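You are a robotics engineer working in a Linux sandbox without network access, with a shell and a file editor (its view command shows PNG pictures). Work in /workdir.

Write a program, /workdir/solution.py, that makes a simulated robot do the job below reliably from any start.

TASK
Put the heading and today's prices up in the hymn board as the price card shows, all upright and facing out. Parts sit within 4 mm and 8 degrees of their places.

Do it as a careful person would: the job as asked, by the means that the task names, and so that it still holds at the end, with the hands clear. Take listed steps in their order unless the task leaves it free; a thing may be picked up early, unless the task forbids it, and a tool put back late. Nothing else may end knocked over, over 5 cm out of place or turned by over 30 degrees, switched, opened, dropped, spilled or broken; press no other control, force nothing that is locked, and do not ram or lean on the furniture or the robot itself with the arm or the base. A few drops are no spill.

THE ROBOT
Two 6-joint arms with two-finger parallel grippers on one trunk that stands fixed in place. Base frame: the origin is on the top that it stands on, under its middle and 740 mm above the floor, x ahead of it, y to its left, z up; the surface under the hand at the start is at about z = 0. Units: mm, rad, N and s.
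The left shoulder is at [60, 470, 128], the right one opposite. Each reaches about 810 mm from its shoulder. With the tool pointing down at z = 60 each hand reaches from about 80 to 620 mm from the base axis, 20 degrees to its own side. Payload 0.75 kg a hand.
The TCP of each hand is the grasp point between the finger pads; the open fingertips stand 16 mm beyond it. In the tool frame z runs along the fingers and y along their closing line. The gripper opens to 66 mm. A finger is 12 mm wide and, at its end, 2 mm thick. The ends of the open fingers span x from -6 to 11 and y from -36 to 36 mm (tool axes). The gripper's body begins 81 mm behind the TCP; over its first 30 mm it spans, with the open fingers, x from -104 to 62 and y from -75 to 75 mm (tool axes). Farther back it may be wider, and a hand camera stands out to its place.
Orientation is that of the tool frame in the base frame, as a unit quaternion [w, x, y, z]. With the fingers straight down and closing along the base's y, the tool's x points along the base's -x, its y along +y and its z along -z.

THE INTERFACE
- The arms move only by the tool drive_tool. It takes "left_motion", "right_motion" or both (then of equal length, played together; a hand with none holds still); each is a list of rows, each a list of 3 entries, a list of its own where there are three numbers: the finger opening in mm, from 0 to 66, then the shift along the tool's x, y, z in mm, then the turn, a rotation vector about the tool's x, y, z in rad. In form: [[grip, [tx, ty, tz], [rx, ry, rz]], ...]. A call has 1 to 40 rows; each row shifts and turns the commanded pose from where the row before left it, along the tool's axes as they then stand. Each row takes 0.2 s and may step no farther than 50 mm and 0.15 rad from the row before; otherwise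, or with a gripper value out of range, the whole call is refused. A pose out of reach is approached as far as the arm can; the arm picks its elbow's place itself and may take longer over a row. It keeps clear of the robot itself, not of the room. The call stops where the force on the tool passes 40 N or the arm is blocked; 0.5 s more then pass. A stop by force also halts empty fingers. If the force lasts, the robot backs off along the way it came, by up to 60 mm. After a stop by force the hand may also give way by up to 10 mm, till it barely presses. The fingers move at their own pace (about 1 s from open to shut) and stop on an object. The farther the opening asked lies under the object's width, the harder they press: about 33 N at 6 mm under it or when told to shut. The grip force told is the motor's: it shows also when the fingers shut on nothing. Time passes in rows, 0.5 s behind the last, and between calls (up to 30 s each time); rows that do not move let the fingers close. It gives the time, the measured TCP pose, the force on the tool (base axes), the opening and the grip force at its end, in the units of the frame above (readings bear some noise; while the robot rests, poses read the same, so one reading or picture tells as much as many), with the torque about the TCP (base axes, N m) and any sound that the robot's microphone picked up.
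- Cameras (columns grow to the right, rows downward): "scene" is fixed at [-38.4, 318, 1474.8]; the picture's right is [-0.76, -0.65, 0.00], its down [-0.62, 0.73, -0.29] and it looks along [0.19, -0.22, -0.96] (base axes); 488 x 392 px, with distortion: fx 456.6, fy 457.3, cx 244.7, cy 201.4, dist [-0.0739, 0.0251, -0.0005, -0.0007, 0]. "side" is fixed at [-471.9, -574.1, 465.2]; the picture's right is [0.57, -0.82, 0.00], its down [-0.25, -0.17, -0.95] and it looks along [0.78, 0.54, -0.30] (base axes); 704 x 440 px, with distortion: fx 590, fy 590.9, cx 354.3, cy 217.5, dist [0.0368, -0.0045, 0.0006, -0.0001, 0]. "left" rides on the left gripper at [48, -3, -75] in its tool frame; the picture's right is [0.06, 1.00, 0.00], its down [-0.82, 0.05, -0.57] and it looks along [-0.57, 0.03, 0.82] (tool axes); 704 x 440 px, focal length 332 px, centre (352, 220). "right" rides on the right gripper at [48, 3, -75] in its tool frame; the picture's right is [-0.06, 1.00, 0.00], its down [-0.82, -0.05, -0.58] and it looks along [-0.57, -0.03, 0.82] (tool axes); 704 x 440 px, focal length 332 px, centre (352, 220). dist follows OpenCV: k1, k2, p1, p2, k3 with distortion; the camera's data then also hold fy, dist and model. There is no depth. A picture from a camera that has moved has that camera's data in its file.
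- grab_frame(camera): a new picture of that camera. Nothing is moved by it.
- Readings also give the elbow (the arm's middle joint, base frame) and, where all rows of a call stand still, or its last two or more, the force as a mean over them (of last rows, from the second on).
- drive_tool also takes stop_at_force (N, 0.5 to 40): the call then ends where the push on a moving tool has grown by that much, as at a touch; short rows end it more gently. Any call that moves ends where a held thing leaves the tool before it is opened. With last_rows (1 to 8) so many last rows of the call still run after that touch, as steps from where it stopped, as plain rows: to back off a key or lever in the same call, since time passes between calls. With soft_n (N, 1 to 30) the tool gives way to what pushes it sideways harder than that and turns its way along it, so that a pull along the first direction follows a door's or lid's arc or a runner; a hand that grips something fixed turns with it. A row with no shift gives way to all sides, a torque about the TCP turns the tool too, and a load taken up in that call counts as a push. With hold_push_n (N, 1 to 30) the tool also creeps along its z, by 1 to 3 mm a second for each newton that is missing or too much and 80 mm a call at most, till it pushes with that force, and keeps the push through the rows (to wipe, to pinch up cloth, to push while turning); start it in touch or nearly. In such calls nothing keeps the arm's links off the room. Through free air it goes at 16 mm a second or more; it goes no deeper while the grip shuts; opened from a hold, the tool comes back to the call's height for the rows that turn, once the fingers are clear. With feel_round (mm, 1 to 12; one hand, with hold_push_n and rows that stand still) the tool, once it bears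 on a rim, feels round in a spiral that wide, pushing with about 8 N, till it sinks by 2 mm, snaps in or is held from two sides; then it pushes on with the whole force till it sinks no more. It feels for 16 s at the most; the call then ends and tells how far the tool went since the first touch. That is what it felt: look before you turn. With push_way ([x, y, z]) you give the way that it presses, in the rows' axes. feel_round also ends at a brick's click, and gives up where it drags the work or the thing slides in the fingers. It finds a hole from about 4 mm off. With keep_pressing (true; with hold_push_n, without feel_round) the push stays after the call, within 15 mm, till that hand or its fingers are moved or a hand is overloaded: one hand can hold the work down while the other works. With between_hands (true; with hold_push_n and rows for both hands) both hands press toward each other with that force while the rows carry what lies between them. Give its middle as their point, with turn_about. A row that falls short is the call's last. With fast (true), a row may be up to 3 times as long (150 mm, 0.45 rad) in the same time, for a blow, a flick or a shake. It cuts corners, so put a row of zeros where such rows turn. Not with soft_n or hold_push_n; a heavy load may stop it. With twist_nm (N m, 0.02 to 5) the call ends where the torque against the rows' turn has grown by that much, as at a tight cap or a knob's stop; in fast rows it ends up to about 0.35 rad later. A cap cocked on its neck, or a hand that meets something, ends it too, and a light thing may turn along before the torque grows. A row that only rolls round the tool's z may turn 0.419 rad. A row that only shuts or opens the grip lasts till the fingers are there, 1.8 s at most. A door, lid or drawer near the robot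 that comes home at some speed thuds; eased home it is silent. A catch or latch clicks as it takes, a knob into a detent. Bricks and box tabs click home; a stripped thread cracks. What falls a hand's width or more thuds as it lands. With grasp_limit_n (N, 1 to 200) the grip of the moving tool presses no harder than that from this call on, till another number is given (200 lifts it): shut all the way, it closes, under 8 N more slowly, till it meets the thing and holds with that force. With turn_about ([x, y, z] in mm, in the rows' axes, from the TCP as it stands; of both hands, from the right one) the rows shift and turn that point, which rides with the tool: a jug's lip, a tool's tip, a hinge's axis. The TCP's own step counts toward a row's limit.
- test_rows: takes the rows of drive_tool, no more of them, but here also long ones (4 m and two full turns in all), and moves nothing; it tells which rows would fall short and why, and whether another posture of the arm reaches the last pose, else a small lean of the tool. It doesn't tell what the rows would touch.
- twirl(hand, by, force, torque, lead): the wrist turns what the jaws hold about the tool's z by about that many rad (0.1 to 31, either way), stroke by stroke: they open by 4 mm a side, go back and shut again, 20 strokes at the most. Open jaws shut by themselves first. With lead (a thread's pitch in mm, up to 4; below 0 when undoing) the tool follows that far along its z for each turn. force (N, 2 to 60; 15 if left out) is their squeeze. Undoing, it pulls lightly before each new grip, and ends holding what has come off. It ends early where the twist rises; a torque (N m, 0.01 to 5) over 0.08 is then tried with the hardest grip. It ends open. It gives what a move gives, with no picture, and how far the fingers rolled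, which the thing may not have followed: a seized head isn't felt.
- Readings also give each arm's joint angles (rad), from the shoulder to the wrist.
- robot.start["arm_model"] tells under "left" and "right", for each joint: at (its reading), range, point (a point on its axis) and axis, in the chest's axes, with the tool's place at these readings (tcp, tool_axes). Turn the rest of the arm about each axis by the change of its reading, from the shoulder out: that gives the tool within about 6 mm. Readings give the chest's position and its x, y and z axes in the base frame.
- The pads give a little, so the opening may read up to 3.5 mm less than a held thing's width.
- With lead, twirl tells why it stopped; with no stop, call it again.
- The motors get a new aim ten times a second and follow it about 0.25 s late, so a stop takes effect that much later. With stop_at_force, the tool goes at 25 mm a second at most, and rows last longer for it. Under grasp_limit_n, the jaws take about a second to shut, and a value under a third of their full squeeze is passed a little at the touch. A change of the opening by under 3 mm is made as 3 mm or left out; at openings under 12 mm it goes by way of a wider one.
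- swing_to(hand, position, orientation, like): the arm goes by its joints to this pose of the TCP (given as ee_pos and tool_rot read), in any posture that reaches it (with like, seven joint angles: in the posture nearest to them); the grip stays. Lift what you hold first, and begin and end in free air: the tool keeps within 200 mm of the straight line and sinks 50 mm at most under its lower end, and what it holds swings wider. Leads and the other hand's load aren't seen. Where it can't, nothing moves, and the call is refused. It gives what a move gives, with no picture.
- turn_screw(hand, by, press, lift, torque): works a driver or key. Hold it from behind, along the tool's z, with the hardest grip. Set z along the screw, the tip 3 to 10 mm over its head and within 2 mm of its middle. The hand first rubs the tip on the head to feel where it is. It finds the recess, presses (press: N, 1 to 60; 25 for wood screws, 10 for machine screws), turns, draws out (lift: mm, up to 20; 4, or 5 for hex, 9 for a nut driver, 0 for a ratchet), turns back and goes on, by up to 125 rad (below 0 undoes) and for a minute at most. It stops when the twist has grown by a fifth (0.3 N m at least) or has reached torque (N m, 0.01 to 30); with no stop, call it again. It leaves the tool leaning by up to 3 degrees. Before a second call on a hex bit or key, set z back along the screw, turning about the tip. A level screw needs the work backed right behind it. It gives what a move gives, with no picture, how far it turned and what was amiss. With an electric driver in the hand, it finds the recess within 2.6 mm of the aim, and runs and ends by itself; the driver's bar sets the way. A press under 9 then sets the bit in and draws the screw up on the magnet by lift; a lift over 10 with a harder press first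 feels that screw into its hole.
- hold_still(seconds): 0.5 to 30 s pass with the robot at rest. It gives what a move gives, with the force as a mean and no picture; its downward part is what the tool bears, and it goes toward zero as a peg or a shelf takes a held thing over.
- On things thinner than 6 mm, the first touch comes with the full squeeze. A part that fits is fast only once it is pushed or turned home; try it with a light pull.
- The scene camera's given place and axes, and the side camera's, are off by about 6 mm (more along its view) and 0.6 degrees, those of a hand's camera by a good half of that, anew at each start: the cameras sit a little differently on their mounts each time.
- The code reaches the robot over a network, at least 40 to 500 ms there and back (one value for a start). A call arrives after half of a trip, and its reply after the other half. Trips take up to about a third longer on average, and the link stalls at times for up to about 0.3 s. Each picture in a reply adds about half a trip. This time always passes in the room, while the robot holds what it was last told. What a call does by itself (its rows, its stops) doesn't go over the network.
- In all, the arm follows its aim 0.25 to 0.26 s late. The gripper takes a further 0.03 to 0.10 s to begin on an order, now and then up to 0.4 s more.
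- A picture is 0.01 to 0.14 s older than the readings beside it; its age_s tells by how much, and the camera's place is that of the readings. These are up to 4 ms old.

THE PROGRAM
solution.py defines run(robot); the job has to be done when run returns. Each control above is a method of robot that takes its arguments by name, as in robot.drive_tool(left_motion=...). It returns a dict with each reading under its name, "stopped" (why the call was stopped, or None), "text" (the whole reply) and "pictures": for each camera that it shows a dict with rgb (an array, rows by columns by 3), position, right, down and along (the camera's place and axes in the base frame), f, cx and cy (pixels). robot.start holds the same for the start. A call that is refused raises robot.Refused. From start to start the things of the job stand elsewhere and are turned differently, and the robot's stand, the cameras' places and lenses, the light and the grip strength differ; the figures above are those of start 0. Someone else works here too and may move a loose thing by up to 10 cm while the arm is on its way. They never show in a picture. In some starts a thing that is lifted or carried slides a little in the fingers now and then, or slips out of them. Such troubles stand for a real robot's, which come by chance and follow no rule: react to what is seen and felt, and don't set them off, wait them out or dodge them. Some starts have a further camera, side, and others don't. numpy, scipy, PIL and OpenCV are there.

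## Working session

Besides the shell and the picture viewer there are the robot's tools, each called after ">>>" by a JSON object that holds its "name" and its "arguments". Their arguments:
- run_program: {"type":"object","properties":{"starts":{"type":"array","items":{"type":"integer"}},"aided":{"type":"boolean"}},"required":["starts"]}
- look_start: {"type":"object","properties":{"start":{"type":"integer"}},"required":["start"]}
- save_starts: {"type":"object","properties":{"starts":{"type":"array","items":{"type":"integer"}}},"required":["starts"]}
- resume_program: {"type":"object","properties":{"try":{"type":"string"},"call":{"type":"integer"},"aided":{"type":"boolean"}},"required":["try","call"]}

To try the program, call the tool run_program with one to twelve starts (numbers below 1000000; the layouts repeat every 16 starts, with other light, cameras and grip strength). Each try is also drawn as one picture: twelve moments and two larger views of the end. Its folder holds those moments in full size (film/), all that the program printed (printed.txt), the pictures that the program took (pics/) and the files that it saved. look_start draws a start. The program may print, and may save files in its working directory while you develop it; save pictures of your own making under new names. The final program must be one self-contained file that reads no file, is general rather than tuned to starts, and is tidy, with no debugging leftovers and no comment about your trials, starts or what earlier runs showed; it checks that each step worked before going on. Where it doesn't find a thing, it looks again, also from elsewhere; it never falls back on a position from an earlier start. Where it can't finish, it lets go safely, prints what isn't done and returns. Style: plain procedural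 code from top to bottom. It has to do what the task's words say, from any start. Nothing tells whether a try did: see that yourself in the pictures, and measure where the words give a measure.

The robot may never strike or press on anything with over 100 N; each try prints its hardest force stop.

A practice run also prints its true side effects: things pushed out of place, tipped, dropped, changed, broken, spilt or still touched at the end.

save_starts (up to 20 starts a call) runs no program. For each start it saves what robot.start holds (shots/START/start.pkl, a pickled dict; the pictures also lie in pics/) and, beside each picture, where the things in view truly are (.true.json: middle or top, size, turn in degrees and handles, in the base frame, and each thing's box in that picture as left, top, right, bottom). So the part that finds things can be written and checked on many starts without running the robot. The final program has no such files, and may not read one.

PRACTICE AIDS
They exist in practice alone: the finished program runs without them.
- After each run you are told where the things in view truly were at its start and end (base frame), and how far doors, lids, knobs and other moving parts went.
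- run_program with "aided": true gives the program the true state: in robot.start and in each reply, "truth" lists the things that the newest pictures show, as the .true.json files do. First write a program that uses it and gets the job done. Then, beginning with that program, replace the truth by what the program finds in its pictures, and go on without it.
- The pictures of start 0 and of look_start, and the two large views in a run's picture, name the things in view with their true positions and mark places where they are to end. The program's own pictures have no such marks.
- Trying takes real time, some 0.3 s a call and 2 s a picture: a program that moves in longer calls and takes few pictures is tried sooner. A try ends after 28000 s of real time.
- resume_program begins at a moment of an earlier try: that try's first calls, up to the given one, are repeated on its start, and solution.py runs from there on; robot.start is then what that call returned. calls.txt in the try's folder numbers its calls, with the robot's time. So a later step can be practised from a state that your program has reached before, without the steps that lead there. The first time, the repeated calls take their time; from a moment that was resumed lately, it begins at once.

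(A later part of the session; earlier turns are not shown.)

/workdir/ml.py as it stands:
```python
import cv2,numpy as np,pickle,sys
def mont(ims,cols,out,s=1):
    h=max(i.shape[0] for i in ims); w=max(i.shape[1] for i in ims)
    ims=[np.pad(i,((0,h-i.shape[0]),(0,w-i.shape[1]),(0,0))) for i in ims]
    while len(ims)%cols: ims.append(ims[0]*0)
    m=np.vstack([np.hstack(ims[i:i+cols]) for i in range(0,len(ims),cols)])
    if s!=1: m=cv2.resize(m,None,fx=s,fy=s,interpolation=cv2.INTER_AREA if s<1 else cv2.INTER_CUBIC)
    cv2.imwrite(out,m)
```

```bash
cd /workdir && ls && wc -l src/*.py dev.py lib.py && cat src/1_base.py
```

```text
V.pkl
V2.pkl
an1.py
an2.py
an3.py
ba0.py
blobs.py
card.py
dev.py
dev.txt
e2.py
ed.py
fing.py
fitb.py
fitb2.py
kin.py
lib.py
mk.sh
ml.py
mont.py
mv.py
pics
reach.py
runs
shots
solution.py
src
start0
t_a.py
t_b.py
t_card.py
t_g.py
t_geo.py
t_lens.py
t_m.py
t_p.py
t_park.py
t_r.py
t_scene.py
t_track.py
v
  284 src/1_base.py
  181 src/2_motion.py
  361 src/3_vision.py
   48 src/4_reading.py
  104 src/5_survey.py
  117 src/6_task.py
   79 dev.py
   32 lib.py
 1206 total
"""Put the heading and the day's prices up in the hymn board, as the price card shows.

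The scene camera tells roughly where the board, the two racks and the card stand. The hand
cameras then fit edge models of these things, and one Kalman filter keeps both their places
and the arms' joint errors. The card's words and digits are matched against the plates' faces,
and each plate is taken by its top edge, carried over and lowered into its slot.

A thing's own frame lies on the table: u to the right as seen from its front, v to its back,
z up. A plate's frame lies at the middle of its lower edge. Lengths are in mm.
"""
from types import SimpleNamespace

import cv2
import numpy as np
from scipy.ndimage import map_coordinates, maximum_filter
from scipy.optimize import linear_sum_assignment
from scipy.spatial import ConvexHull
from scipy.spatial.transform import Rotation

# Plates, slots and furniture.
PLATE_SIZE = {"tile": (42.0, 64.0), "slat": (120.0, 64.0), "heading": (170.0, 88.0)}
THICKNESS = 6.0
SLOT_DEPTH = 12.0
TREAD_Z = [25.0, 77.5, 130.0, 182.5]
TREAD_FRONT = [-93.0, -43.0, 7.0, 57.0]
SLOT_V = [-79.0, -29.0, 21.0, 71.0]
COLUMNS = [("slat", -72.2), ("tile", 25.2), ("tile", 77.5)]
CARD_LEAN = np.radians(30.0)
CARD_COLUMNS = [(-155.5, -0.5), (16.0, 66.4), (74.8, 125.2)]
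CARD_ROWS = [(27.0, 76.6), (87.0, 136.6), (147.0, 196.6)]

# The robot.
JOINTS = [0, 1, 3, 4, 5, 6]
JOINT_ERRORS = [0.001, 0.02, 0.025, 0.04, 0.04, 0.08]
JOINT_DRIFT = [0.002, 0.002, 0.002, 0.004, 0.003, 0.004]
CAMERA_ERRORS = [0.006, 0.006, 0.006]
WIDE, AJAR = 66.0, 28.0
FINGER_OUTLINE = np.array([[14.7, 18.1, -20.0], [7.7, 1.5, 16.0], [7.7, 0.0, 16.0],
                           [-2.3, 0.0, 16.0], [-17.0, 4.0, -25.0]])


# ---------------------------------------------------------------- poses and solids

def rot(vector):
    return cv2.Rodrigues(np.array(vector, float))[0]


def turn_of(matrix):
    return Rotation.from_matrix(matrix).as_rotvec()


def pose(position=(0, 0, 0), turn=(0, 0, 0)):
    result = np.eye(4)
    result[:3, :3] = rot(turn)
    result[:3, 3] = position
    return result


def pose_from(position, axes):
    result = np.eye(4)
    result[:3, :3] = Rotation.from_matrix(axes).as_matrix()
    result[:3, 3] = position
    return result


def inv(frame):
    result = np.eye(4)
    result[:3, :3] = frame[:3, :3].T
    result[:3, 3] = -frame[:3, :3].T @ frame[:3, 3]
    return result


def apply(frame, points):
    return np.asarray(points, float) @ frame[:3, :3].T + frame[:3, 3]


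def difference(start, end):
    """The shift and the turn from one pose to another, in the first one's axes."""
    step = inv(start) @ end
    return np.r_[step[:3, 3], turn_of(step[:3, :3])]


def between(start, end, step):
    """Poses along the straight line, about step mm apart, without the first."""
    change = difference(start, end)
    count = int(max(np.linalg.norm(change[:3]), 250 * np.linalg.norm(change[3:])) / step) + 1
    return [start @ pose(change[:3] * k / count, change[3:] * k / count) for k in range(1, count + 1)]


def grid(*axes):
    return np.array(np.meshgrid(*axes, indexing="ij"), float).reshape(len(axes), -1).T


def solid(points):
    """The convex hull of points: its face planes, and its edges with the two faces at each."""
    points = np.array(points, float)
    hull = ConvexHull(points)
    planes, face = np.unique(hull.equations.round(5) + 0.0, axis=0, return_inverse=True)
    face = face.ravel()
    edges = [[*np.delete(corners, k), face[i], face[other]]
             for i, corners in enumerate(hull.simplices)
             for k, other in enumerate(hull.neighbors[i]) if face[i] < face[other]]
    return SimpleNamespace(points=points, planes=planes, edges=np.array(edges))


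def moved(body, frame):
    return SimpleNamespace(points=apply(frame, body.points), planes=body.planes @ inv(frame), edges=body.edges)


def first_hit(bodies, origin, rays):
    """For each ray, the multiple of it at which it first enters one of the solids."""
    nearest = np.full(len(rays), np.inf)
    for body in bodies:
        rate = rays @ body.planes[:, :3].T + 1e-12
        reach = -(body.planes @ np.r_[origin, 1]) / rate
        enter = np.where(rate < 0, reach, 0).max(1)
        leave = np.where(rate > 0, reach, np.inf).min(1)
        nearest = np.minimum(nearest, np.where(enter < leave, enter, np.inf))
    return nearest


def plate_solid(kind):
    width, height = PLATE_SIZE[kind]
    if kind == "heading":
        half = [(width / 2, 0), (width / 2, 52.8), (0, height)]
    else:
        radius = 11.0
        half = [(width / 2, 0)] + [(width / 2 - radius * (1 - np.cos(a)), height - radius * (1 - np.sin(a)))
                                   for a in np.linspace(0, np.pi / 2, 5)]
    return solid(np.unique([(s * u, t * THICKNESS / 2, z) for u, z in half for s in (-1, 1) for t in (-1, 1)], axis=0))


PLATES = {kind: plate_solid(kind) for kind in PLATE_SIZE}


# ---------------------------------------------------------------- models of the things

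def new_slot(kind, u, v, top, filled):
    return SimpleNamespace(kind=kind, frame=pose([u, v, top - SLOT_DEPTH]), filled=filled, writing=None)


def line(start, end, dark_side, signed=True, weight=1.0):
    """A straight edge. An unsigned one may be darker on either side."""
    return np.r_[start, end, dark_side, signed, weight].astype(float)


def rim_lines(slot):
    """The outline of a slot's dark lining, just under its bevel."""
    u, v, z = PLATE_SIZE[slot.kind][0] / 2 + 0.85, 3.5, SLOT_DEPTH - 1
    lines = []
    for s in (-1, 1):
        lines.append(line(*apply(slot.frame, [[-u, s * v, z], [u, s * v, z]]), [0, -s, 0]))
        lines.append(line(*apply(slot.frame, [[s * u, -2.4, z], [s * u, 2.4, z]]), [-s, 0, 0], weight=2.0))
    return lines


def new_thing(name, index, slots, solids, lines):
    return SimpleNamespace(name=name, index=np.arange(index, index + 3), slots=slots, solids=solids, lines=lines,
                           found=False)


def board_model(index):
    slots = [new_slot(kind, u, SLOT_V[row], TREAD_Z[row], False) for row in range(3) for kind, u in COLUMNS]
    slots.append(new_slot("heading", 0, SLOT_V[3], TREAD_Z[3], False))
    inner, outer, back = 145.7, 157.2, 85.0
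    solids, lines = [], [rim for slot in slots for rim in rim_lines(slot)]
    for front, rear, z in zip(TREAD_FRONT, TREAD_FRONT[1:] + [back], TREAD_Z):
        solids.append(solid(grid([-inner, inner], [front + 0.5, back - 0.5], [0, z - 1.6])))
        lines.append(line([-inner, front, z], [inner, front, z], [0, 1, 1], False, 0.6))
        lines += [line([s * inner, front + 2, z], [s * inner, rear - 2, z], [s, 0, 0], False, 0.6) for s in (-1, 1)]
    lines.append(line([-inner, back, TREAD_Z[3]], [inner, back, TREAD_Z[3]], [0, -1, -1], False, 0.6))
    cheek = [(-93, 0), (-93, 38.3), (73, 221.5), (92, 205), (92, 0)]
    for s in (-1, 1):
        solids.append(solid([(s * u, v, z) for u in (inner + 0.5, outer - 0.5) for v, z in cheek]))
        lines += [line([s * u, -93, 39.3], [s * u, 72.6, 222], [-s, 0, 0], False, 0.3) for u in (inner, outer)]
    return new_thing("hymn board", index, slots, solids, lines)


def rack_model(name, index, size, slots):
    base = solid(grid([-size[0] / 2, size[0] / 2], [-size[1] / 2, size[1] / 2], [0, 16.4]))
    corners = np.array([[-1, -1], [1, -1], [1, 1], [-1, 1], [-1, -1]]) * size / 2
    lines = [line([*a, 18], [*b, 18], [*(a + b), 0], False, 0.05) for a, b in zip(corners, corners[1:])]
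    return new_thing(name, index, [new_slot(kind, u, v, 18.0, True) for kind, u, v in slots], [base], lines)


def on_card(u, s):
    """The point of the card's face that lies s up its slope."""
    return np.stack(np.broadcast_arrays(u, np.sin(CARD_LEAN) * s, np.cos(CARD_LEAN) * s), -1)


def card_model(index):
    lines = []
    for left, right in CARD_COLUMNS:
        for low, high in CARD_ROWS:
            lines += [line(on_card(left + 6, s), on_card(right - 6, s), on_card(0, way), weight=0.05)
                      for s, way in ((low, 1), (high, -1))]
            lines += [line(on_card(u, low + 6), on_card(u, high - 6), [way, 0, 0], weight=0.05)
                      for u, way in ((left, 1), (right, -1))]
    body = solid([(u, v, z) for u in (-210, 210) for v, z in ((2, 0), (195, 0), (155, 265))])
    return new_thing("price card", index, [], [body], lines)


def plates_in(thing, but=None):
    return [moved(PLATES[slot.kind], slot.frame) for slot in thing.slots if slot.filled and slot is not but]


def thing_pose(thing, state):
    x, y, yaw = state[thing.index]
    return pose([x, y, 0], [0, 0, yaw])


# ---------------------------------------------------------------- kinematics

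def new_arm(start, hand):
    model, chest = start["arm_model"][hand], np.array(start["chest position"])
    axes = np.array(model["axis"])[JOINTS]
    arm = SimpleNamespace(
        hand=hand, side=1 if hand == "left" else -1,
        zero=np.array(model["at"])[JOINTS], axes=axes / np.linalg.norm(axes, axis=1)[:, None],
        points=np.array(model["point"])[JOINTS] + chest, limits=np.array(model["range"])[JOINTS],
        tool=pose_from(model["tcp"] + chest, np.array(model["tool_axes"]).T),
        grip=WIDE, way=np.zeros(6), bias=np.zeros((3, 6)), held=None, in_hand=None,
        state=np.zeros(21), covariance=np.diag(np.r_[JOINT_ERRORS, CAMERA_ERRORS, np.ones(12)] ** 2))
    take_readings(arm, start)
    arm.command = arm.read.copy()
    arm.lens = arm.eye = inv(arm.read) @ camera_pose(start["pictures"][hand])
    return arm


def take_readings(arm, reply):
    w, x, y, z = reply[arm.hand + "_tool_rot"]
    arm.read = pose(reply[arm.hand + "_ee_pos"], Rotation.from_quat([x, y, z, w]).as_rotvec())
    arm.joints = inverse(arm, arm.read, np.array(reply[arm.hand + "_joint angles"])[JOINTS])[0]
    arm.opening = reply[arm.hand + "_opening"]


def links(arm, joints):
    """The tool's pose, and the axis and a point of each joint."""
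    turn, shift = np.eye(3), np.zeros(3)
    axes, points = np.empty((6, 3)), np.empty((6, 3))
    for k, angle in enumerate(joints - arm.zero):
        axes[k], points[k] = turn @ arm.axes[k], turn @ arm.points[k] + shift
        turn = turn @ rot(arm.axes[k] * angle)
        shift = points[k] - turn @ arm.points[k]
    frame = np.eye(4)
    frame[:3, :3], frame[:3, 3] = turn, shift
    return frame @ arm.tool, axes, points


def forward(arm, joints):
    return links(arm, joints)[0]


def inverse(arm, target, seed=None):
    """Joint angles for a pose of the tool, and whether they reach it well within their range."""
    if seed is None:
        wrist = apply(target, [0, 0, -200]) - arm.points[0]
        bearing, facing = np.arctan2(wrist[1], wrist[0]), np.arctan2(target[1, 0], target[0, 0])
        seed = [-arm.side * bearing, 0, 1.5, 0, 1.6, arm.side * ((facing - bearing) % (2 * np.pi) - np.pi)]
    joints = np.array(seed, float)
    for _ in range(30):
        tool, axes, points = links(arm, joints)
        error = np.r_[target[:3, 3] - tool[:3, 3], 200 * turn_of(target[:3, :3] @ tool[:3, :3].T)]
        if np.abs(error).max() < 0.01:
            low, high = arm.limits.T
            return joints, bool((joints > low + 0.15).all() and (joints < high - 0.1).all() and joints[4] > 0.25)
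        rates = np.c_[np.cross(axes, tool[:3, 3] - points), 200 * axes].T
        step = np.linalg.solve(rates.T @ rates + 10 * np.eye(6), rates.T @ error)
        joints += step * min(1, 0.4 / np.abs(step).max())
    return joints, False


def tool_pose(arm):
    """Where the tool truly is, as far as the pictures have shown the joints' errors."""
    return forward(arm, arm.joints + arm.state[:6])


def joints_for(arm, target, seed=None):
    """The joint readings at which the tool truly has this pose."""
    error = arm.state[:6]
    joints, reached = inverse(arm, target, None if seed is None else seed + error)
    return joints - error, reached
```

```bash
cd /workdir && cat src/2_motion.py
```

```text
# ---------------------------------------------------------------- moving an arm

class Trouble(Exception):
    """A step didn't work."""


def lag(arm, joints, way):
    """How far each joint's command has to lie beyond the joint to bring it there in that way."""
    reach = np.linalg.norm(forward(arm, joints)[:2, 3] - arm.points[0, :2]) - 380
    load = np.array([0, -13.2 - 0.062 * reach, -10.5, 0, -1.5, 0])
    friction = np.array([5.4, 10.1 + 0.013 * reach, 7.5, 2.7, 2.5, 5.5])
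    return (load + way * friction) / 1000 + arm.bias[way.astype(int), np.arange(6)]


def joint_steps(arm, start, end, step):
    """Joint angles along the straight line, with the tool about step mm apart, without the first."""
    change = np.abs(end - start)
    count = int(np.linalg.norm(change * [500, 500, 450, 250, 250, 250]) / step) + 1
    return list(np.linspace(start, end, count + 1)[1:])


def note_motion(arm, reply):
    """Take over a move's readings. The joints' errors drift a little with the way gone."""
    before = arm.joints
    take_readings(arm, reply)
    travel = np.linalg.norm(arm.joints - before)
    arm.covariance[range(6), range(6)] += 0.0006 ** 2 + np.square(JOINT_DRIFT) * travel
    arm.force = np.array(reply[arm.hand + "_wrist_force"])


def swing(job, arm, joints):
    """Go to these joint angles through free air, which also tells where the command stands."""
    target = forward(arm, joints)
    x, y, z, w = Rotation.from_matrix(target[:3, :3]).as_quat().tolist()
    reply = job.robot.swing_to(hand=arm.hand, position=target[:3, 3].tolist(), orientation=[w, x, y, z],
                               like=np.insert(joints, 2, 0).tolist())
    note_motion(arm, reply)
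    arm.command, arm.way = target, np.zeros(6)


def send(job, arm, commands):
    """Play commanded poses as rows."""
    for first in range(0, len(commands), 40):
        rows = []
        for command in commands[first:first + 40]:
            step = difference(arm.command, command)
            rows.append([float(arm.grip), step[:3].tolist(), step[3:].tolist()])
            arm.command = command
        reply = job.robot.drive_tool(**{arm.hand + "_motion": rows})
        note_motion(arm, reply)
        if reply["stopped"]:
            swing(job, arm, arm.joints + lag(arm, arm.joints, np.zeros(6)))
            raise Trouble(f"the {arm.hand} arm was stopped: {reply['stopped']}")


def drive(job, arm, path, free=True):
    """Follow a path of joint angles, making up for friction. In free air, learn from what is left."""
    commands, last = [arm.command], arm.joints
    for joints in path:
        moving = np.abs(joints - last) > 0.0007
        arm.way = np.where(moving, np.sign(joints - last), arm.way)
        last = np.where(moving, joints, last)
        commands += between(commands[-1], forward(arm, last + lag(arm, last, arm.way)), 36)
    send(job, arm, commands[1:] + commands[-1:])
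    if free:
        arm.bias[arm.way.astype(int), np.arange(6)] += 0.6 * np.clip(last - arm.joints, -0.005, 0.005)
        arm.bias = np.clip(arm.bias, -0.012, 0.012)


def straight_path(job, arm, start, end, step):
    """Joint angles that take the tool along a straight line, or None where it is out of reach."""
    path = [arm.joints if start is None else None]
    for target in between(tool_pose(arm) if start is None else start, end, step):
        joints, reached = joints_for(arm, target, path[-1])
        if not reached:
            return None
        path.append(joints)
    return path[1:]


def glide(job, arm, target, step=10, free=True):
    """Take the tool straight to a pose."""
    path = straight_path(job, arm, None, target, step)
    if path is None:
        raise Trouble(f"the {arm.hand} arm can't reach")
    drive(job, arm, path, free)


def set_grip(job, arm, opening):
    arm.grip = opening
    send(job, arm, [arm.command])
    if abs(arm.opening - opening) > 3:
        send(job, arm, [arm.command] * 2)


# ---------------------------------------------------------------- keeping clear

def box_points(xs, ys, zs):
    """Points on the faces of a box, 12 mm apart at the most."""
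    points = grid(*[np.linspace(low, high, int(np.ceil((high - low) / 12)) + 1) for low, high in (xs, ys, zs)])
    return points[((points == points.min(0)) | (points == points.max(0))).any(1)]


HAND_BODY = np.r_[box_points((-24, 24), (-75, 75), (-90, -78)), box_points((45, 66), (-10, 10), (-87, -65)),
                  box_points((-104, -55), (-22, 22), (-133, -97)), box_points((-36, 36), (-36, 36), (-240, -100))[::3]]
FINGER_BODY = np.array([(x, y, z) for back, front, outer, z in ((-2, 8, 2, 16), (-6, 10, 7, 4), (-11, 13, 13, -8),
                                                                (-17, 15, 18, -20), (-22, 22, 22, -32), (-28, 28, 25, -45),
                                                                (-28, 28, 25, -60))
                        for x in (back, (back + front) / 2, front) for y in (0, outer / 2, outer)])


def hand_points(opening, held=None, in_hand=None):
    """Points on the hand, and on the plate that it holds."""
    finger = FINGER_BODY + [0, opening / 2, 0]
    points = np.r_[HAND_BODY, finger, finger * [1, -1, 1]]
    if held:
        width, height = PLATE_SIZE[held]
        plate = box_points((-width / 2, width / 2), (-THICKNESS / 2, THICKNESS / 2), (0, min(height, 64)))
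        points = np.r_[points, apply(in_hand, plate)]
    return points


def obstacles(job, arm, but=None):
    """The face planes of all that stands about, and where each solid's planes begin."""
    bodies = [moved(body, thing_pose(thing, arm.state)) for thing in job.things if thing.found
              for body in thing.solids + plates_in(thing, but)]
    bodies += job.fixed
    return np.concatenate([body.planes for body in bodies]), np.cumsum([0] + [len(body.planes) for body in bodies[:-1]])


def clearance(room, points, tool):
    planes, firsts = room
    planes = (planes @ tool).astype(np.float32)
    return np.maximum.reduceat(planes[:, :3] @ points.T.astype(np.float32) + planes[:, 3:], firsts).min()


def carried_points(arm):
    return hand_points(max(arm.grip, arm.opening), arm.held, arm.in_hand)


def route(job, arm, target, margin=14):
    """The shortest of some clear ways to a pose, as joint angles at its corners, or None."""
    goal, reached = joints_for(arm, target)
    if not reached:
        return None
    room, points, error = obstacles(job, arm), carried_points(arm), arm.state[:6]
    start = tool_pose(arm)
    slack = [max(0, margin + 2 - clearance(room, points, end)) for end in (start, target)]
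    front = -thing_pose(job.board, arm.state)[:3, 1]

    def corners(end, joints, shifts):
        ways = [joints_for(arm, pose(shift) @ end, joints) for shift in shifts]
        return [joints] + [joints for joints, reached in ways if reached]

    def is_clear(a, b):
        for joints in joint_steps(arm, a, b, 14):
            tool = forward(arm, joints + error)
            spare = max(need * (1 - np.linalg.norm(tool[:3, 3] - end[:3, 3]) / 150) for need, end in zip(slack, (start, target)))
            if clearance(room, points, tool) < margin - max(0, spare):
                return False
        return True

    shifts = [[0, 0, up] + ahead * front for up in (0, 30, 60, 100, 150, 210) for ahead in (0, 50, 110)][1:]
    leaving = [joints for joints in corners(start, arm.joints, shifts) if is_clear(arm.joints, joints)]
    arriving = [joints for joints in corners(target, goal, shifts) if is_clear(joints, goal)]
    ways = [np.array([arm.joints, a, b, goal]) for a in leaving for b in arriving]
    for way in sorted(ways, key=lambda way: np.linalg.norm(np.diff(way, axis=0), axis=1).sum()):
        if is_clear(way[1], way[2]):
            return way
    return None


def travel(job, arm, target, margin=14):
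    """Go to a pose through free air. False where there is no clear way."""
    way = route(job, arm, target, margin)
    if way is None:
        return False
    drive(job, arm, [joints for a, b in zip(way, way[1:]) for joints in joint_steps(arm, a, b, 30)])
    return True
```

```bash
cd /workdir && cat src/3_vision.py
```

```text
# ---------------------------------------------------------------- pictures and edges

def camera_pose(picture):
    return pose_from(picture["position"], np.c_[picture["right"], picture["down"], picture["along"]])


def project(picture, camera, points):
    """Pixels of points, with NaN for those behind the camera."""
    local = apply(inv(camera), points)
    flat = local[..., :2] / np.where(local[..., 2:] > 10, local[..., 2:], np.nan)
    if "dist" in picture:
        k1, k2, p1, p2, k3 = picture["dist"]
        x, y = flat[..., 0], flat[..., 1]
        r2 = x * x + y * y
        radial = 1 + r2 * (k1 + r2 * (k2 + r2 * k3))
        flat = np.stack([x * radial + 2 * p1 * x * y + p2 * (r2 + 2 * x * x),
                         y * radial + p1 * (r2 + 2 * y * y) + 2 * p2 * x * y], -1)
    return flat * [picture["f"], picture.get("fy", picture["f"])] + [picture["cx"] - 0.5, picture["cy"] - 0.5]


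def rays_through(picture, camera, pixels):
    flat = (pixels - [picture["cx"] - 0.5, picture["cy"] - 0.5]) / picture["f"]
    return np.c_[flat, np.ones(len(flat))] @ camera[:3, :3].T


def sample(image, pixels, outside=0.0):
    pixels = np.nan_to_num(pixels, nan=-9.0)
    return map_coordinates(image, [pixels[..., 1], pixels[..., 0]], order=1, cval=outside)


def blur(image, sigma):
    return cv2.GaussianBlur(np.asarray(image, np.float32), (0, 0), sigma)


def finger_corners(opening):
    return [(FINGER_OUTLINE + [0, opening / 2, 0]) * [1, s, 1] for s in (-1, 1)]


def free_area(arm, picture):
    """1 where a hand camera's picture isn't covered by the fingers."""
    height, width = picture["rgb"].shape[:2]
    covered = np.zeros((height, width), np.uint8)
    for border, corners in zip((0, width), finger_corners(arm.opening)):
        outer, heel, top, low, inner = project(picture, arm.eye, corners)
        shoulder = heel + (outer - heel) * 35 / (outer - heel)[1]
        foot = low + (inner - low) * (height - low[1]) / (inner - low)[1]
        outline = [top, heel, shoulder, (border, shoulder[1]), (border, height), foot, low]
        cv2.fillPoly(covered, [np.int32(outline)], 1)
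    return 1.0 - cv2.dilate(covered, np.ones((11, 11)))


def new_shot(arm, picture):
    """A hand camera's picture, with its red part brought to an even brightness."""
    red = picture["rgb"][..., 0].astype(float)
    red = blur(220 * (red / max(60, np.percentile(red, 92))) ** 1.5, 0.7)
    return SimpleNamespace(picture=picture, red=red, free=free_area(arm, picture), joints=arm.joints.copy())


def take_shot(job, arm):
    picture = job.robot.grab_frame(camera=arm.hand)["pictures"][arm.hand]
    arm.joints = inverse(arm, camera_pose(picture) @ inv(arm.lens), arm.joints)[0]
    return new_shot(arm, picture)


def silhouette(body, eye, weight):
    """The edges of a dark solid that form its outline as seen from a point."""
    facing = body.planes @ np.r_[eye, 1] > 0
    middle = body.points.mean(0)
    return [line(body.points[a], body.points[b], middle - body.points[a], True, weight)
            for a, b, one, other in body.edges if facing[one] != facing[other]]


def edge_points(picture, camera, lines):
    """Points along the lines, with their pixels and the normals towards the dark side."""
    lines = np.array(lines)
    along = lines[:, 3:6] - lines[:, :3]
    length = np.linalg.norm(along, axis=1)
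    counts = np.where(length < 4.5, 1, np.maximum(3, length // 3.5)).astype(int)
    which = np.repeat(np.arange(len(lines)), counts)
    part = np.concatenate([(np.arange(count) + 0.5) / count for count in counts])
    points = lines[which, :3] + along[which] * part[:, None]
    pixels = project(picture, camera, points)
    tangent = project(picture, camera, points + 1e-3 * along[which]) - pixels
    normals = tangent[:, ::-1] * [-1, 1] / (np.linalg.norm(tangent, axis=1)[:, None] + 1e-12)
    darker = project(picture, camera, points + 1e-3 * lines[which, 6:9]) - pixels
    normals *= np.sign((darker * normals).sum(1))[:, None]
    return SimpleNamespace(points=points, pixels=pixels, normals=normals,
                           signed=lines[which, 9] > 0, weight=lines[which, 10])


def only(edges, keep):
    return SimpleNamespace(**{name: values[keep] for name, values in vars(edges).items()})


def visible_edges(shot, camera, lines, light, dark):
    """The edge points that show in a shot: not hidden, and with no dark solid beside them."""
    edges = edge_points(shot.picture, camera, lines)
    eye = camera[:3, 3]
    beside = [edges.pixels + reach * edges.normals for reach in (-4, 4)]
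    edges = only(edges, (sample(shot.free, beside[0]) > 0.9) & (sample(shot.free, beside[1]) > 0.9))
    rays = edges.points - eye
    keep = first_hit(light + dark, eye, rays) > 1 - 0.3 / np.linalg.norm(rays, axis=1)
    for reach in (2.5, 6):
        rays = rays_through(shot.picture, camera, edges.pixels - reach * edges.normals)
        keep &= first_hit(dark, eye, rays) >= first_hit(light, eye, rays)
    return only(edges, keep)


def edge_offsets(image, edges, reach):
    """How far along its normal each edge point's edge lies in the image, and whether one was found."""
    steps = np.arange(-reach - 1, reach + 1.01, 0.5)
    profile = sample(image, edges.pixels[:, None] + edges.normals[:, None] * steps[:, None], np.nan)
    fall = profile[:, :-2] - profile[:, 2:]
    fall = np.nan_to_num(np.where(edges.signed[:, None], fall, np.abs(fall)))
    peaks = fall * (fall == maximum_filter(fall, (1, 3)))
    best = (peaks * np.exp(-0.6 * (steps[1:-1] / reach) ** 2))[:, 1:-1].argmax(1) + 1
    rows = np.arange(len(best))
    before, peak, after = fall[rows, best - 1], fall[rows, best], fall[rows, best + 1]
    offsets = steps[1:-1][best] + 0.25 * np.clip((after - before) / (2 * peak - before - after + 1e-6), -1, 1)
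    return offsets, peaks[rows, best] > np.where(edges.signed, 5, 3)


def edge_rates(picture, camera, edges):
    """How the edge points move along their normals as the camera shifts and turns."""
    local = apply(inv(camera), edges.points)
    slope = picture["f"] * np.c_[edges.normals, -(edges.normals * local[:, :2]).sum(1) / local[:, 2]] / local[:, 2:]
    return np.c_[-slope, np.cross(slope, local)]


def fit_edges(shot, camera_at, edges_at, covariance, change, reaches):
    """Fit a state's change, whose prior has this covariance, to the edges in a shot."""
    prior = np.linalg.inv(covariance)
    for reach in reaches:
        camera = camera_at(change)
        edges = edges_at(camera)
        offsets, found = edge_offsets(shot.red, edges, reach)
        found &= edges.signed | (reach < 6)
        if found.sum() < 6:
            return SimpleNamespace(change=change, covariance=covariance, share=0.0, count=0, surprise=0.0)
        motion = np.array([difference(camera, camera_at(change + 1e-4 * unit)) for unit in np.eye(len(change))]).T / 1e-4
        rates = edge_rates(shot.picture, camera, edges) @ motion
        step = np.zeros(len(change))
        for _ in range(6):
            miss = offsets - rates @ step
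            weight = found * edges.weight / (1 + (miss / max(0.7, reach / 4)) ** 2) / max(1, reach / 3) ** 2
            information = prior + rates.T @ (rates * weight[:, None])
            step = np.linalg.solve(information, rates.T @ (weight * offsets) - prior @ change)
        change = change + step
    good = found & (np.abs(offsets - rates @ step) < 1.5)
    return SimpleNamespace(change=change, covariance=np.linalg.inv(information), count=good.sum(),
                           share=edges.weight @ good / (edges.weight @ (edges.signed | good) + 1e-6),
                           surprise=np.sqrt(change @ prior @ change))


def darkening(image, sigma):
    """The image's slope towards the dark, as two pictures."""
    smooth = blur(np.log(image + 20), sigma)
    return [-cv2.Sobel(smooth, cv2.CV_32F, *order) * sigma / 3 for order in ((1, 0), (0, 1))]


def edge_match(slopes, pixels, normals):
    """How well each of several sets of pixels lies on edges with these normals."""
    height, width = slopes[0].shape
    inside = (pixels > 0).all(-1) & (pixels < [width - 1, height - 1]).all(-1)
    columns, rows = np.moveaxis(np.where(inside[..., None], pixels + 0.5, 0).astype(int), -1, 0)
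    fall = slopes[0][rows, columns] * normals[:, 0] + slopes[1][rows, columns] * normals[:, 1]
    return (np.clip(fall, -0.1, 0.5) * inside).sum(-1)


def calibrate_camera(arm, shots):
    """Find how a hand's camera sits on its mount from the open fingers' outline."""
    picture = shots[0].picture
    shot = SimpleNamespace(picture=picture, red=np.mean([each.red for each in shots], 0))
    lines = []
    for s, (outer, heel, top, low, inner) in zip((-1, 1), finger_corners(arm.opening)):
        lines += [line(heel + 0.1 * (outer - heel), heel + 0.7 * (outer - heel), [-1, 0, -1]),
                  line(top + 0.15 * (low - top), top + 0.85 * (low - top), [0, s, 0], weight=2.0),
                  line(low + 0.1 * (inner - low), low + 0.9 * (inner - low), [0, s, 0])]
    edges = edge_points(picture, arm.lens, lines)
    shifts = grid(np.arange(-9, 9, 0.5), np.arange(-9, 9, 0.5), np.arange(-16, 16, 1.0))
    match = edge_match(darkening(shot.red, 1.5), project(picture, arm.lens, edges.points - shifts[:, None]), edges.normals)
    fit = fit_edges(shot, lambda shift: pose(shift) @ arm.lens, lambda camera: edge_points(picture, camera, lines),
                    25 * np.eye(3), shifts[match.argmax()], (4, 3, 2))
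    if fit.share > 0.7:
        arm.eye = pose(fit.change) @ arm.lens
    return fit.share > 0.7


# ---------------------------------------------------------------- following things with a hand's camera

def eye_pose(arm, state):
    """The camera on the tool. The fingers' outline leaves a small turn about the fingertips open."""
    return pose([0, 0, 12], state[6:9]) @ pose([0, 0, -12]) @ arm.eye


def camera_in(thing, arm, shot, state):
    tool = forward(arm, shot.joints + state[:6])
    return inv(thing_pose(thing, state)) @ tool @ eye_pose(arm, state)


def thing_edges(thing, arm, shot, camera):
    dark = plates_in(thing)
    weight = 0.1 if thing.name == "hymn board" else 0.6
    lines = list(thing.lines) + [each for body in dark for each in silhouette(body, camera[:3, 3], weight)]
    if arm.held:
        dark.append(moved(PLATES[arm.held], camera @ inv(arm.eye) @ arm.in_hand))
    return visible_edges(shot, camera, lines, thing.solids, dark)


def likely_cameras(thing, arm, shot, camera, span):
    """Camera poses that bring the thing's edges onto the picture's, for it lying up to span mm off."""
    edges = thing_edges(thing, arm, shot, camera)
    edges = only(edges, np.flatnonzero(edges.signed)[::max(1, edges.signed.sum() // 200)])
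    if len(edges.points) < 10:
        return []
    middle = edges.points.mean(0)
    steps = np.arange(-span, span, np.linalg.norm(middle - camera[:3, 3]) / 110)
    shifts = grid(steps, steps, [0])
    yaws = np.radians(np.arange(-12, 12.1, 2))
    slopes = [slope * shot.free for slope in darkening(shot.red, 2.0)]
    turns = [pose(middle, [0, 0, yaw]) @ pose(-middle) for yaw in yaws]
    match = np.array([edge_match(slopes, project(shot.picture, camera, apply(turn, edges.points) + shifts[:, None]),
                                 edges.normals) for turn in turns])
    cube = match.reshape(len(yaws), len(steps), len(steps))
    peaks = np.flatnonzero(cube == maximum_filter(cube, 5))
    best = peaks[np.argsort(-match.ravel()[peaks])[:6]]
    return [inv(pose(shifts[k % len(shifts)]) @ turns[k // len(shifts)]) @ camera for k in best]


def track(thing, arm, shot, span=0):
    """Update the filter from a shot of a thing; with a span, search that far for it first."""
    index = np.r_[:9, thing.index]
    covariance = arm.covariance[np.ix_(index, index)]

    def camera_at(change):
        state = arm.state.copy()
        state[index] += change
        return camera_in(thing, arm, shot, state)

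    def fit_from(change, reaches):
        return fit_edges(shot, camera_at, lambda camera: thing_edges(thing, arm, shot, camera), covariance, change, reaches)

    fits = [fit_from(np.zeros(12), (12, 8, 5, 3, 2))]
    if span:
        camera = camera_at(np.zeros(12))
        motion = np.array([difference(camera, camera_at(1e-4 * unit)) for unit in np.eye(12)]).T / 1e-4
        gain = covariance @ motion.T @ np.linalg.inv(motion @ covariance @ motion.T + np.diag([0.01] * 3 + [1e-7] * 3))
        fits += [fit_from(gain @ difference(camera, other), (18, 13, 9, 5, 3, 2))
                 for other in likely_cameras(thing, arm, shot, camera, span)]
    fits = [fit for fit in fits if fit.share > 0.7 and fit.count > 25 and fit.surprise < 6]
    if not fits:
        return False
    fit = max(fits, key=lambda fit: fit.count * fit.share ** 3)
    spread = arm.covariance[:, index] @ np.linalg.inv(covariance)
    arm.state += spread @ fit.change
    arm.covariance += spread @ (fit.covariance - covariance) @ spread.T
    return True


# ---------------------------------------------------------------- finding things with the scene camera

def ring(half_u, half_v, z, centre_v=0):
    return np.r_[grid([-half_u, half_u], np.linspace(-half_v, half_v, 14) + centre_v, [z]),
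                 grid(np.linspace(-half_u, half_u, 14), [centre_v - half_v, centre_v + half_v], [z])]


def scene_pattern(thing):
    """Triples of a feature's name, points that have it and points that lack it."""
    if thing.name == "price card":
        margin = np.r_[grid([-195, -180, 180, 195], np.arange(20, 290, 30)), grid(np.arange(-160, 161, 40), [292])]
        panel = np.r_[grid([-160, 160], np.arange(27, 210, 30)), grid(np.arange(-140, 141, 35), [21, 82, 142, 202])]
        around = np.r_[grid([-225, 225], np.arange(20, 290, 30)), grid(np.arange(-200, 201, 40), [-20])]
        return [("white", on_card(*margin.T), on_card(*np.r_[panel, around].T))]
    marks, gaps = [], []
    for slot in thing.slots:
        half = PLATE_SIZE[slot.kind][0] / 2 - 5
        across = np.linspace(-half, half, int(half / 8) + 2)
        marks.append(apply(slot.frame, grid(across, [0], [32, 56] if slot.filled else [SLOT_DEPTH])))
        gaps.append(apply(slot.frame, grid(across, [-11, 11, 20, 30], [SLOT_DEPTH])))
    marks, gaps = np.concatenate(marks), np.concatenate(gaps)
    if thing.name == "hymn board":
        treads = np.concatenate([grid(np.linspace(-138, 138, 12), [v + 4, v + 28], [z])
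                                 for v, z in zip(TREAD_FRONT, TREAD_Z)])
        return [("dark", marks, gaps), ("brown", treads, ring(170, 105, 0))]
    half_u, half_v = thing.solids[0].points.max(0)[:2]
    return [("dark", marks, np.r_[gaps, ring(half_u, half_v, 18), ring(half_u + 15, half_v + 15, 0)])]


def scene_features(job, picture):
    """Pictures of how dark, brown and white the scene is beside the table, with the arms left out."""
    camera = camera_pose(picture)
    rgb = blur(picture["rgb"], 0.7) + 1
    table = project(picture, camera, grid(np.arange(50, 600, 20), np.arange(-450, 451, 20), [0]))
    colours = np.array([sample(rgb[..., k], table) for k in range(3)]).T
    rgb /= np.median(colours[colours[:, 0] >= np.percentile(colours[:, 0], 60)], 0)
    features = {"dark": np.clip(1.6 * (0.8 - rgb[..., 0]), 0, 1),
                "brown": np.clip((0.96 - rgb[..., 1] / rgb[..., 0]) / 0.12, 0, 1) * (rgb[..., 0] > 0.3),
                "white": np.clip((rgb[..., 2] / rgb[..., 0] - 1.1) / 0.4, 0, 1) * np.clip(5 * rgb[..., 0] - 3, 0, 1)}
    covered = np.zeros(rgb.shape[:2], np.uint8)
    for arm in job.arms:
        tool, _, points = links(arm, arm.joints)
        chain = np.r_[points, [apply(tool, [0, 0, -60])]]
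        for a, b in zip(chain, chain[1:]):
            ends = np.int32(project(picture, camera, [a, b]))
            cv2.line(covered, tuple(ends[0]), tuple(ends[1]), 1, int(90 * picture["f"] / np.linalg.norm(a - camera[:3, 3])))
    return {name: np.where(covered, np.nan, image).astype(np.float32) for name, image in features.items()}


def scan(thing, picture, features, middle, xs, ys, yaws):
    """The best match of a thing's pattern over a grid of places, and that place."""
    camera = camera_pose(picture)
    pitch, margin = xs[1] - xs[0], int(300 / (xs[1] - xs[0]))
    plane = grid(*[values[0] + pitch * np.arange(-margin, len(values) + margin) for values in (xs, ys)])
    eye = apply(inv(pose([*middle[:2], 0], [0, 0, middle[2]])), camera[:3, 3])
    layers, scores = {}, np.zeros((len(yaws), len(xs), len(ys)), np.float32)
    for name, marks, gaps in scene_pattern(thing):
        gaps = gaps[first_hit(plates_in(thing) + thing.solids[4:], eye, gaps - eye) > 0.999]
        for points, sign in ((marks, 1), (gaps, -1)):
            for z in set(points[:, 2]):
                if (name, z) not in layers:
                    seen = sample(features[name], project(picture, camera, np.c_[plane, np.full(len(plane), z)]), np.nan)
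                    layers[name, z] = np.nan_to_num(seen, nan=0.2).reshape(len(xs) + 2 * margin, -1)
            for score, yaw in zip(scores, yaws):
                cells = np.rint(apply(pose(turn=[0, 0, yaw]), points)[:, :2] / pitch).astype(int) + margin
                total = sum(layers[name, z][i:i + len(xs), j:j + len(ys)] for (i, j), z in zip(cells, points[:, 2]))
                score += total * (sign / len(points))
    k, i, j = np.unravel_index(scores.argmax(), scores.shape)
    return scores.max() / len(scene_pattern(thing)), np.array([xs[i], ys[j], yaws[k]])


def find_in_scene(job, thing, picture):
    """Put a thing into the filter anew, where the scene picture shows it."""
    features = scene_features(job, picture)
    side = {"slat rack": 1, "number rack": -1}.get(thing.name, 0)
    xs, ys = np.arange(40, 720, 5.0), np.arange(-600 if side < 1 else -50, 600 if side > -1 else 50, 5.0)
    _, place = scan(thing, picture, features, [300, 300 * side, -np.pi / 2], xs, ys, np.radians(np.arange(-138, -41, 4)))
    near = np.arange(-15, 15.1, 2.5)
    score, place = scan(thing, picture, features, place, place[0] + near, place[1] + near, place[2] + np.radians(np.arange(-6, 7)))
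    if score < 0.2:
        return False
    for arm in job.arms:
        arm.state[thing.index] = place
        arm.covariance[thing.index, :] = arm.covariance[:, thing.index] = 0
        arm.covariance[thing.index, thing.index] = [18.0 ** 2, 18.0 ** 2, 0.05 ** 2]
    thing.found = True
    return True


def new_job(robot):
    job = SimpleNamespace(robot=robot, arms=[new_arm(robot.start, "left"), new_arm(robot.start, "right")])
    job.board = board_model(9)
    job.slats = rack_model("slat rack", 12, (200, 230), [("slat", 0, v) for v in (-100, -50, 0, 50)] + [("heading", 0, 100)])
    job.tiles = rack_model("number rack", 15, (190, 160), [("tile", u, v) for v in (-60, 0, 60) for u in (-60, 0, 60)])
    job.card = card_model(18)
    job.things = [job.board, job.slats, job.tiles, job.card]
    job.fixed = [solid(grid([-900, 900], [-900, 900], [-100, 0])), solid(grid([-110, 30], [-50, 50], [0, 600]))]
    job.fixed += [solid(grid([-20, 140], arm.points[0, 1] + [-80, 80], [0, 20])) for arm in job.arms]
    job.fixed += [solid(grid([10, 110], arm.points[0, 1] + [-50, 50], [0, 160])) for arm in job.arms]
    return job
```

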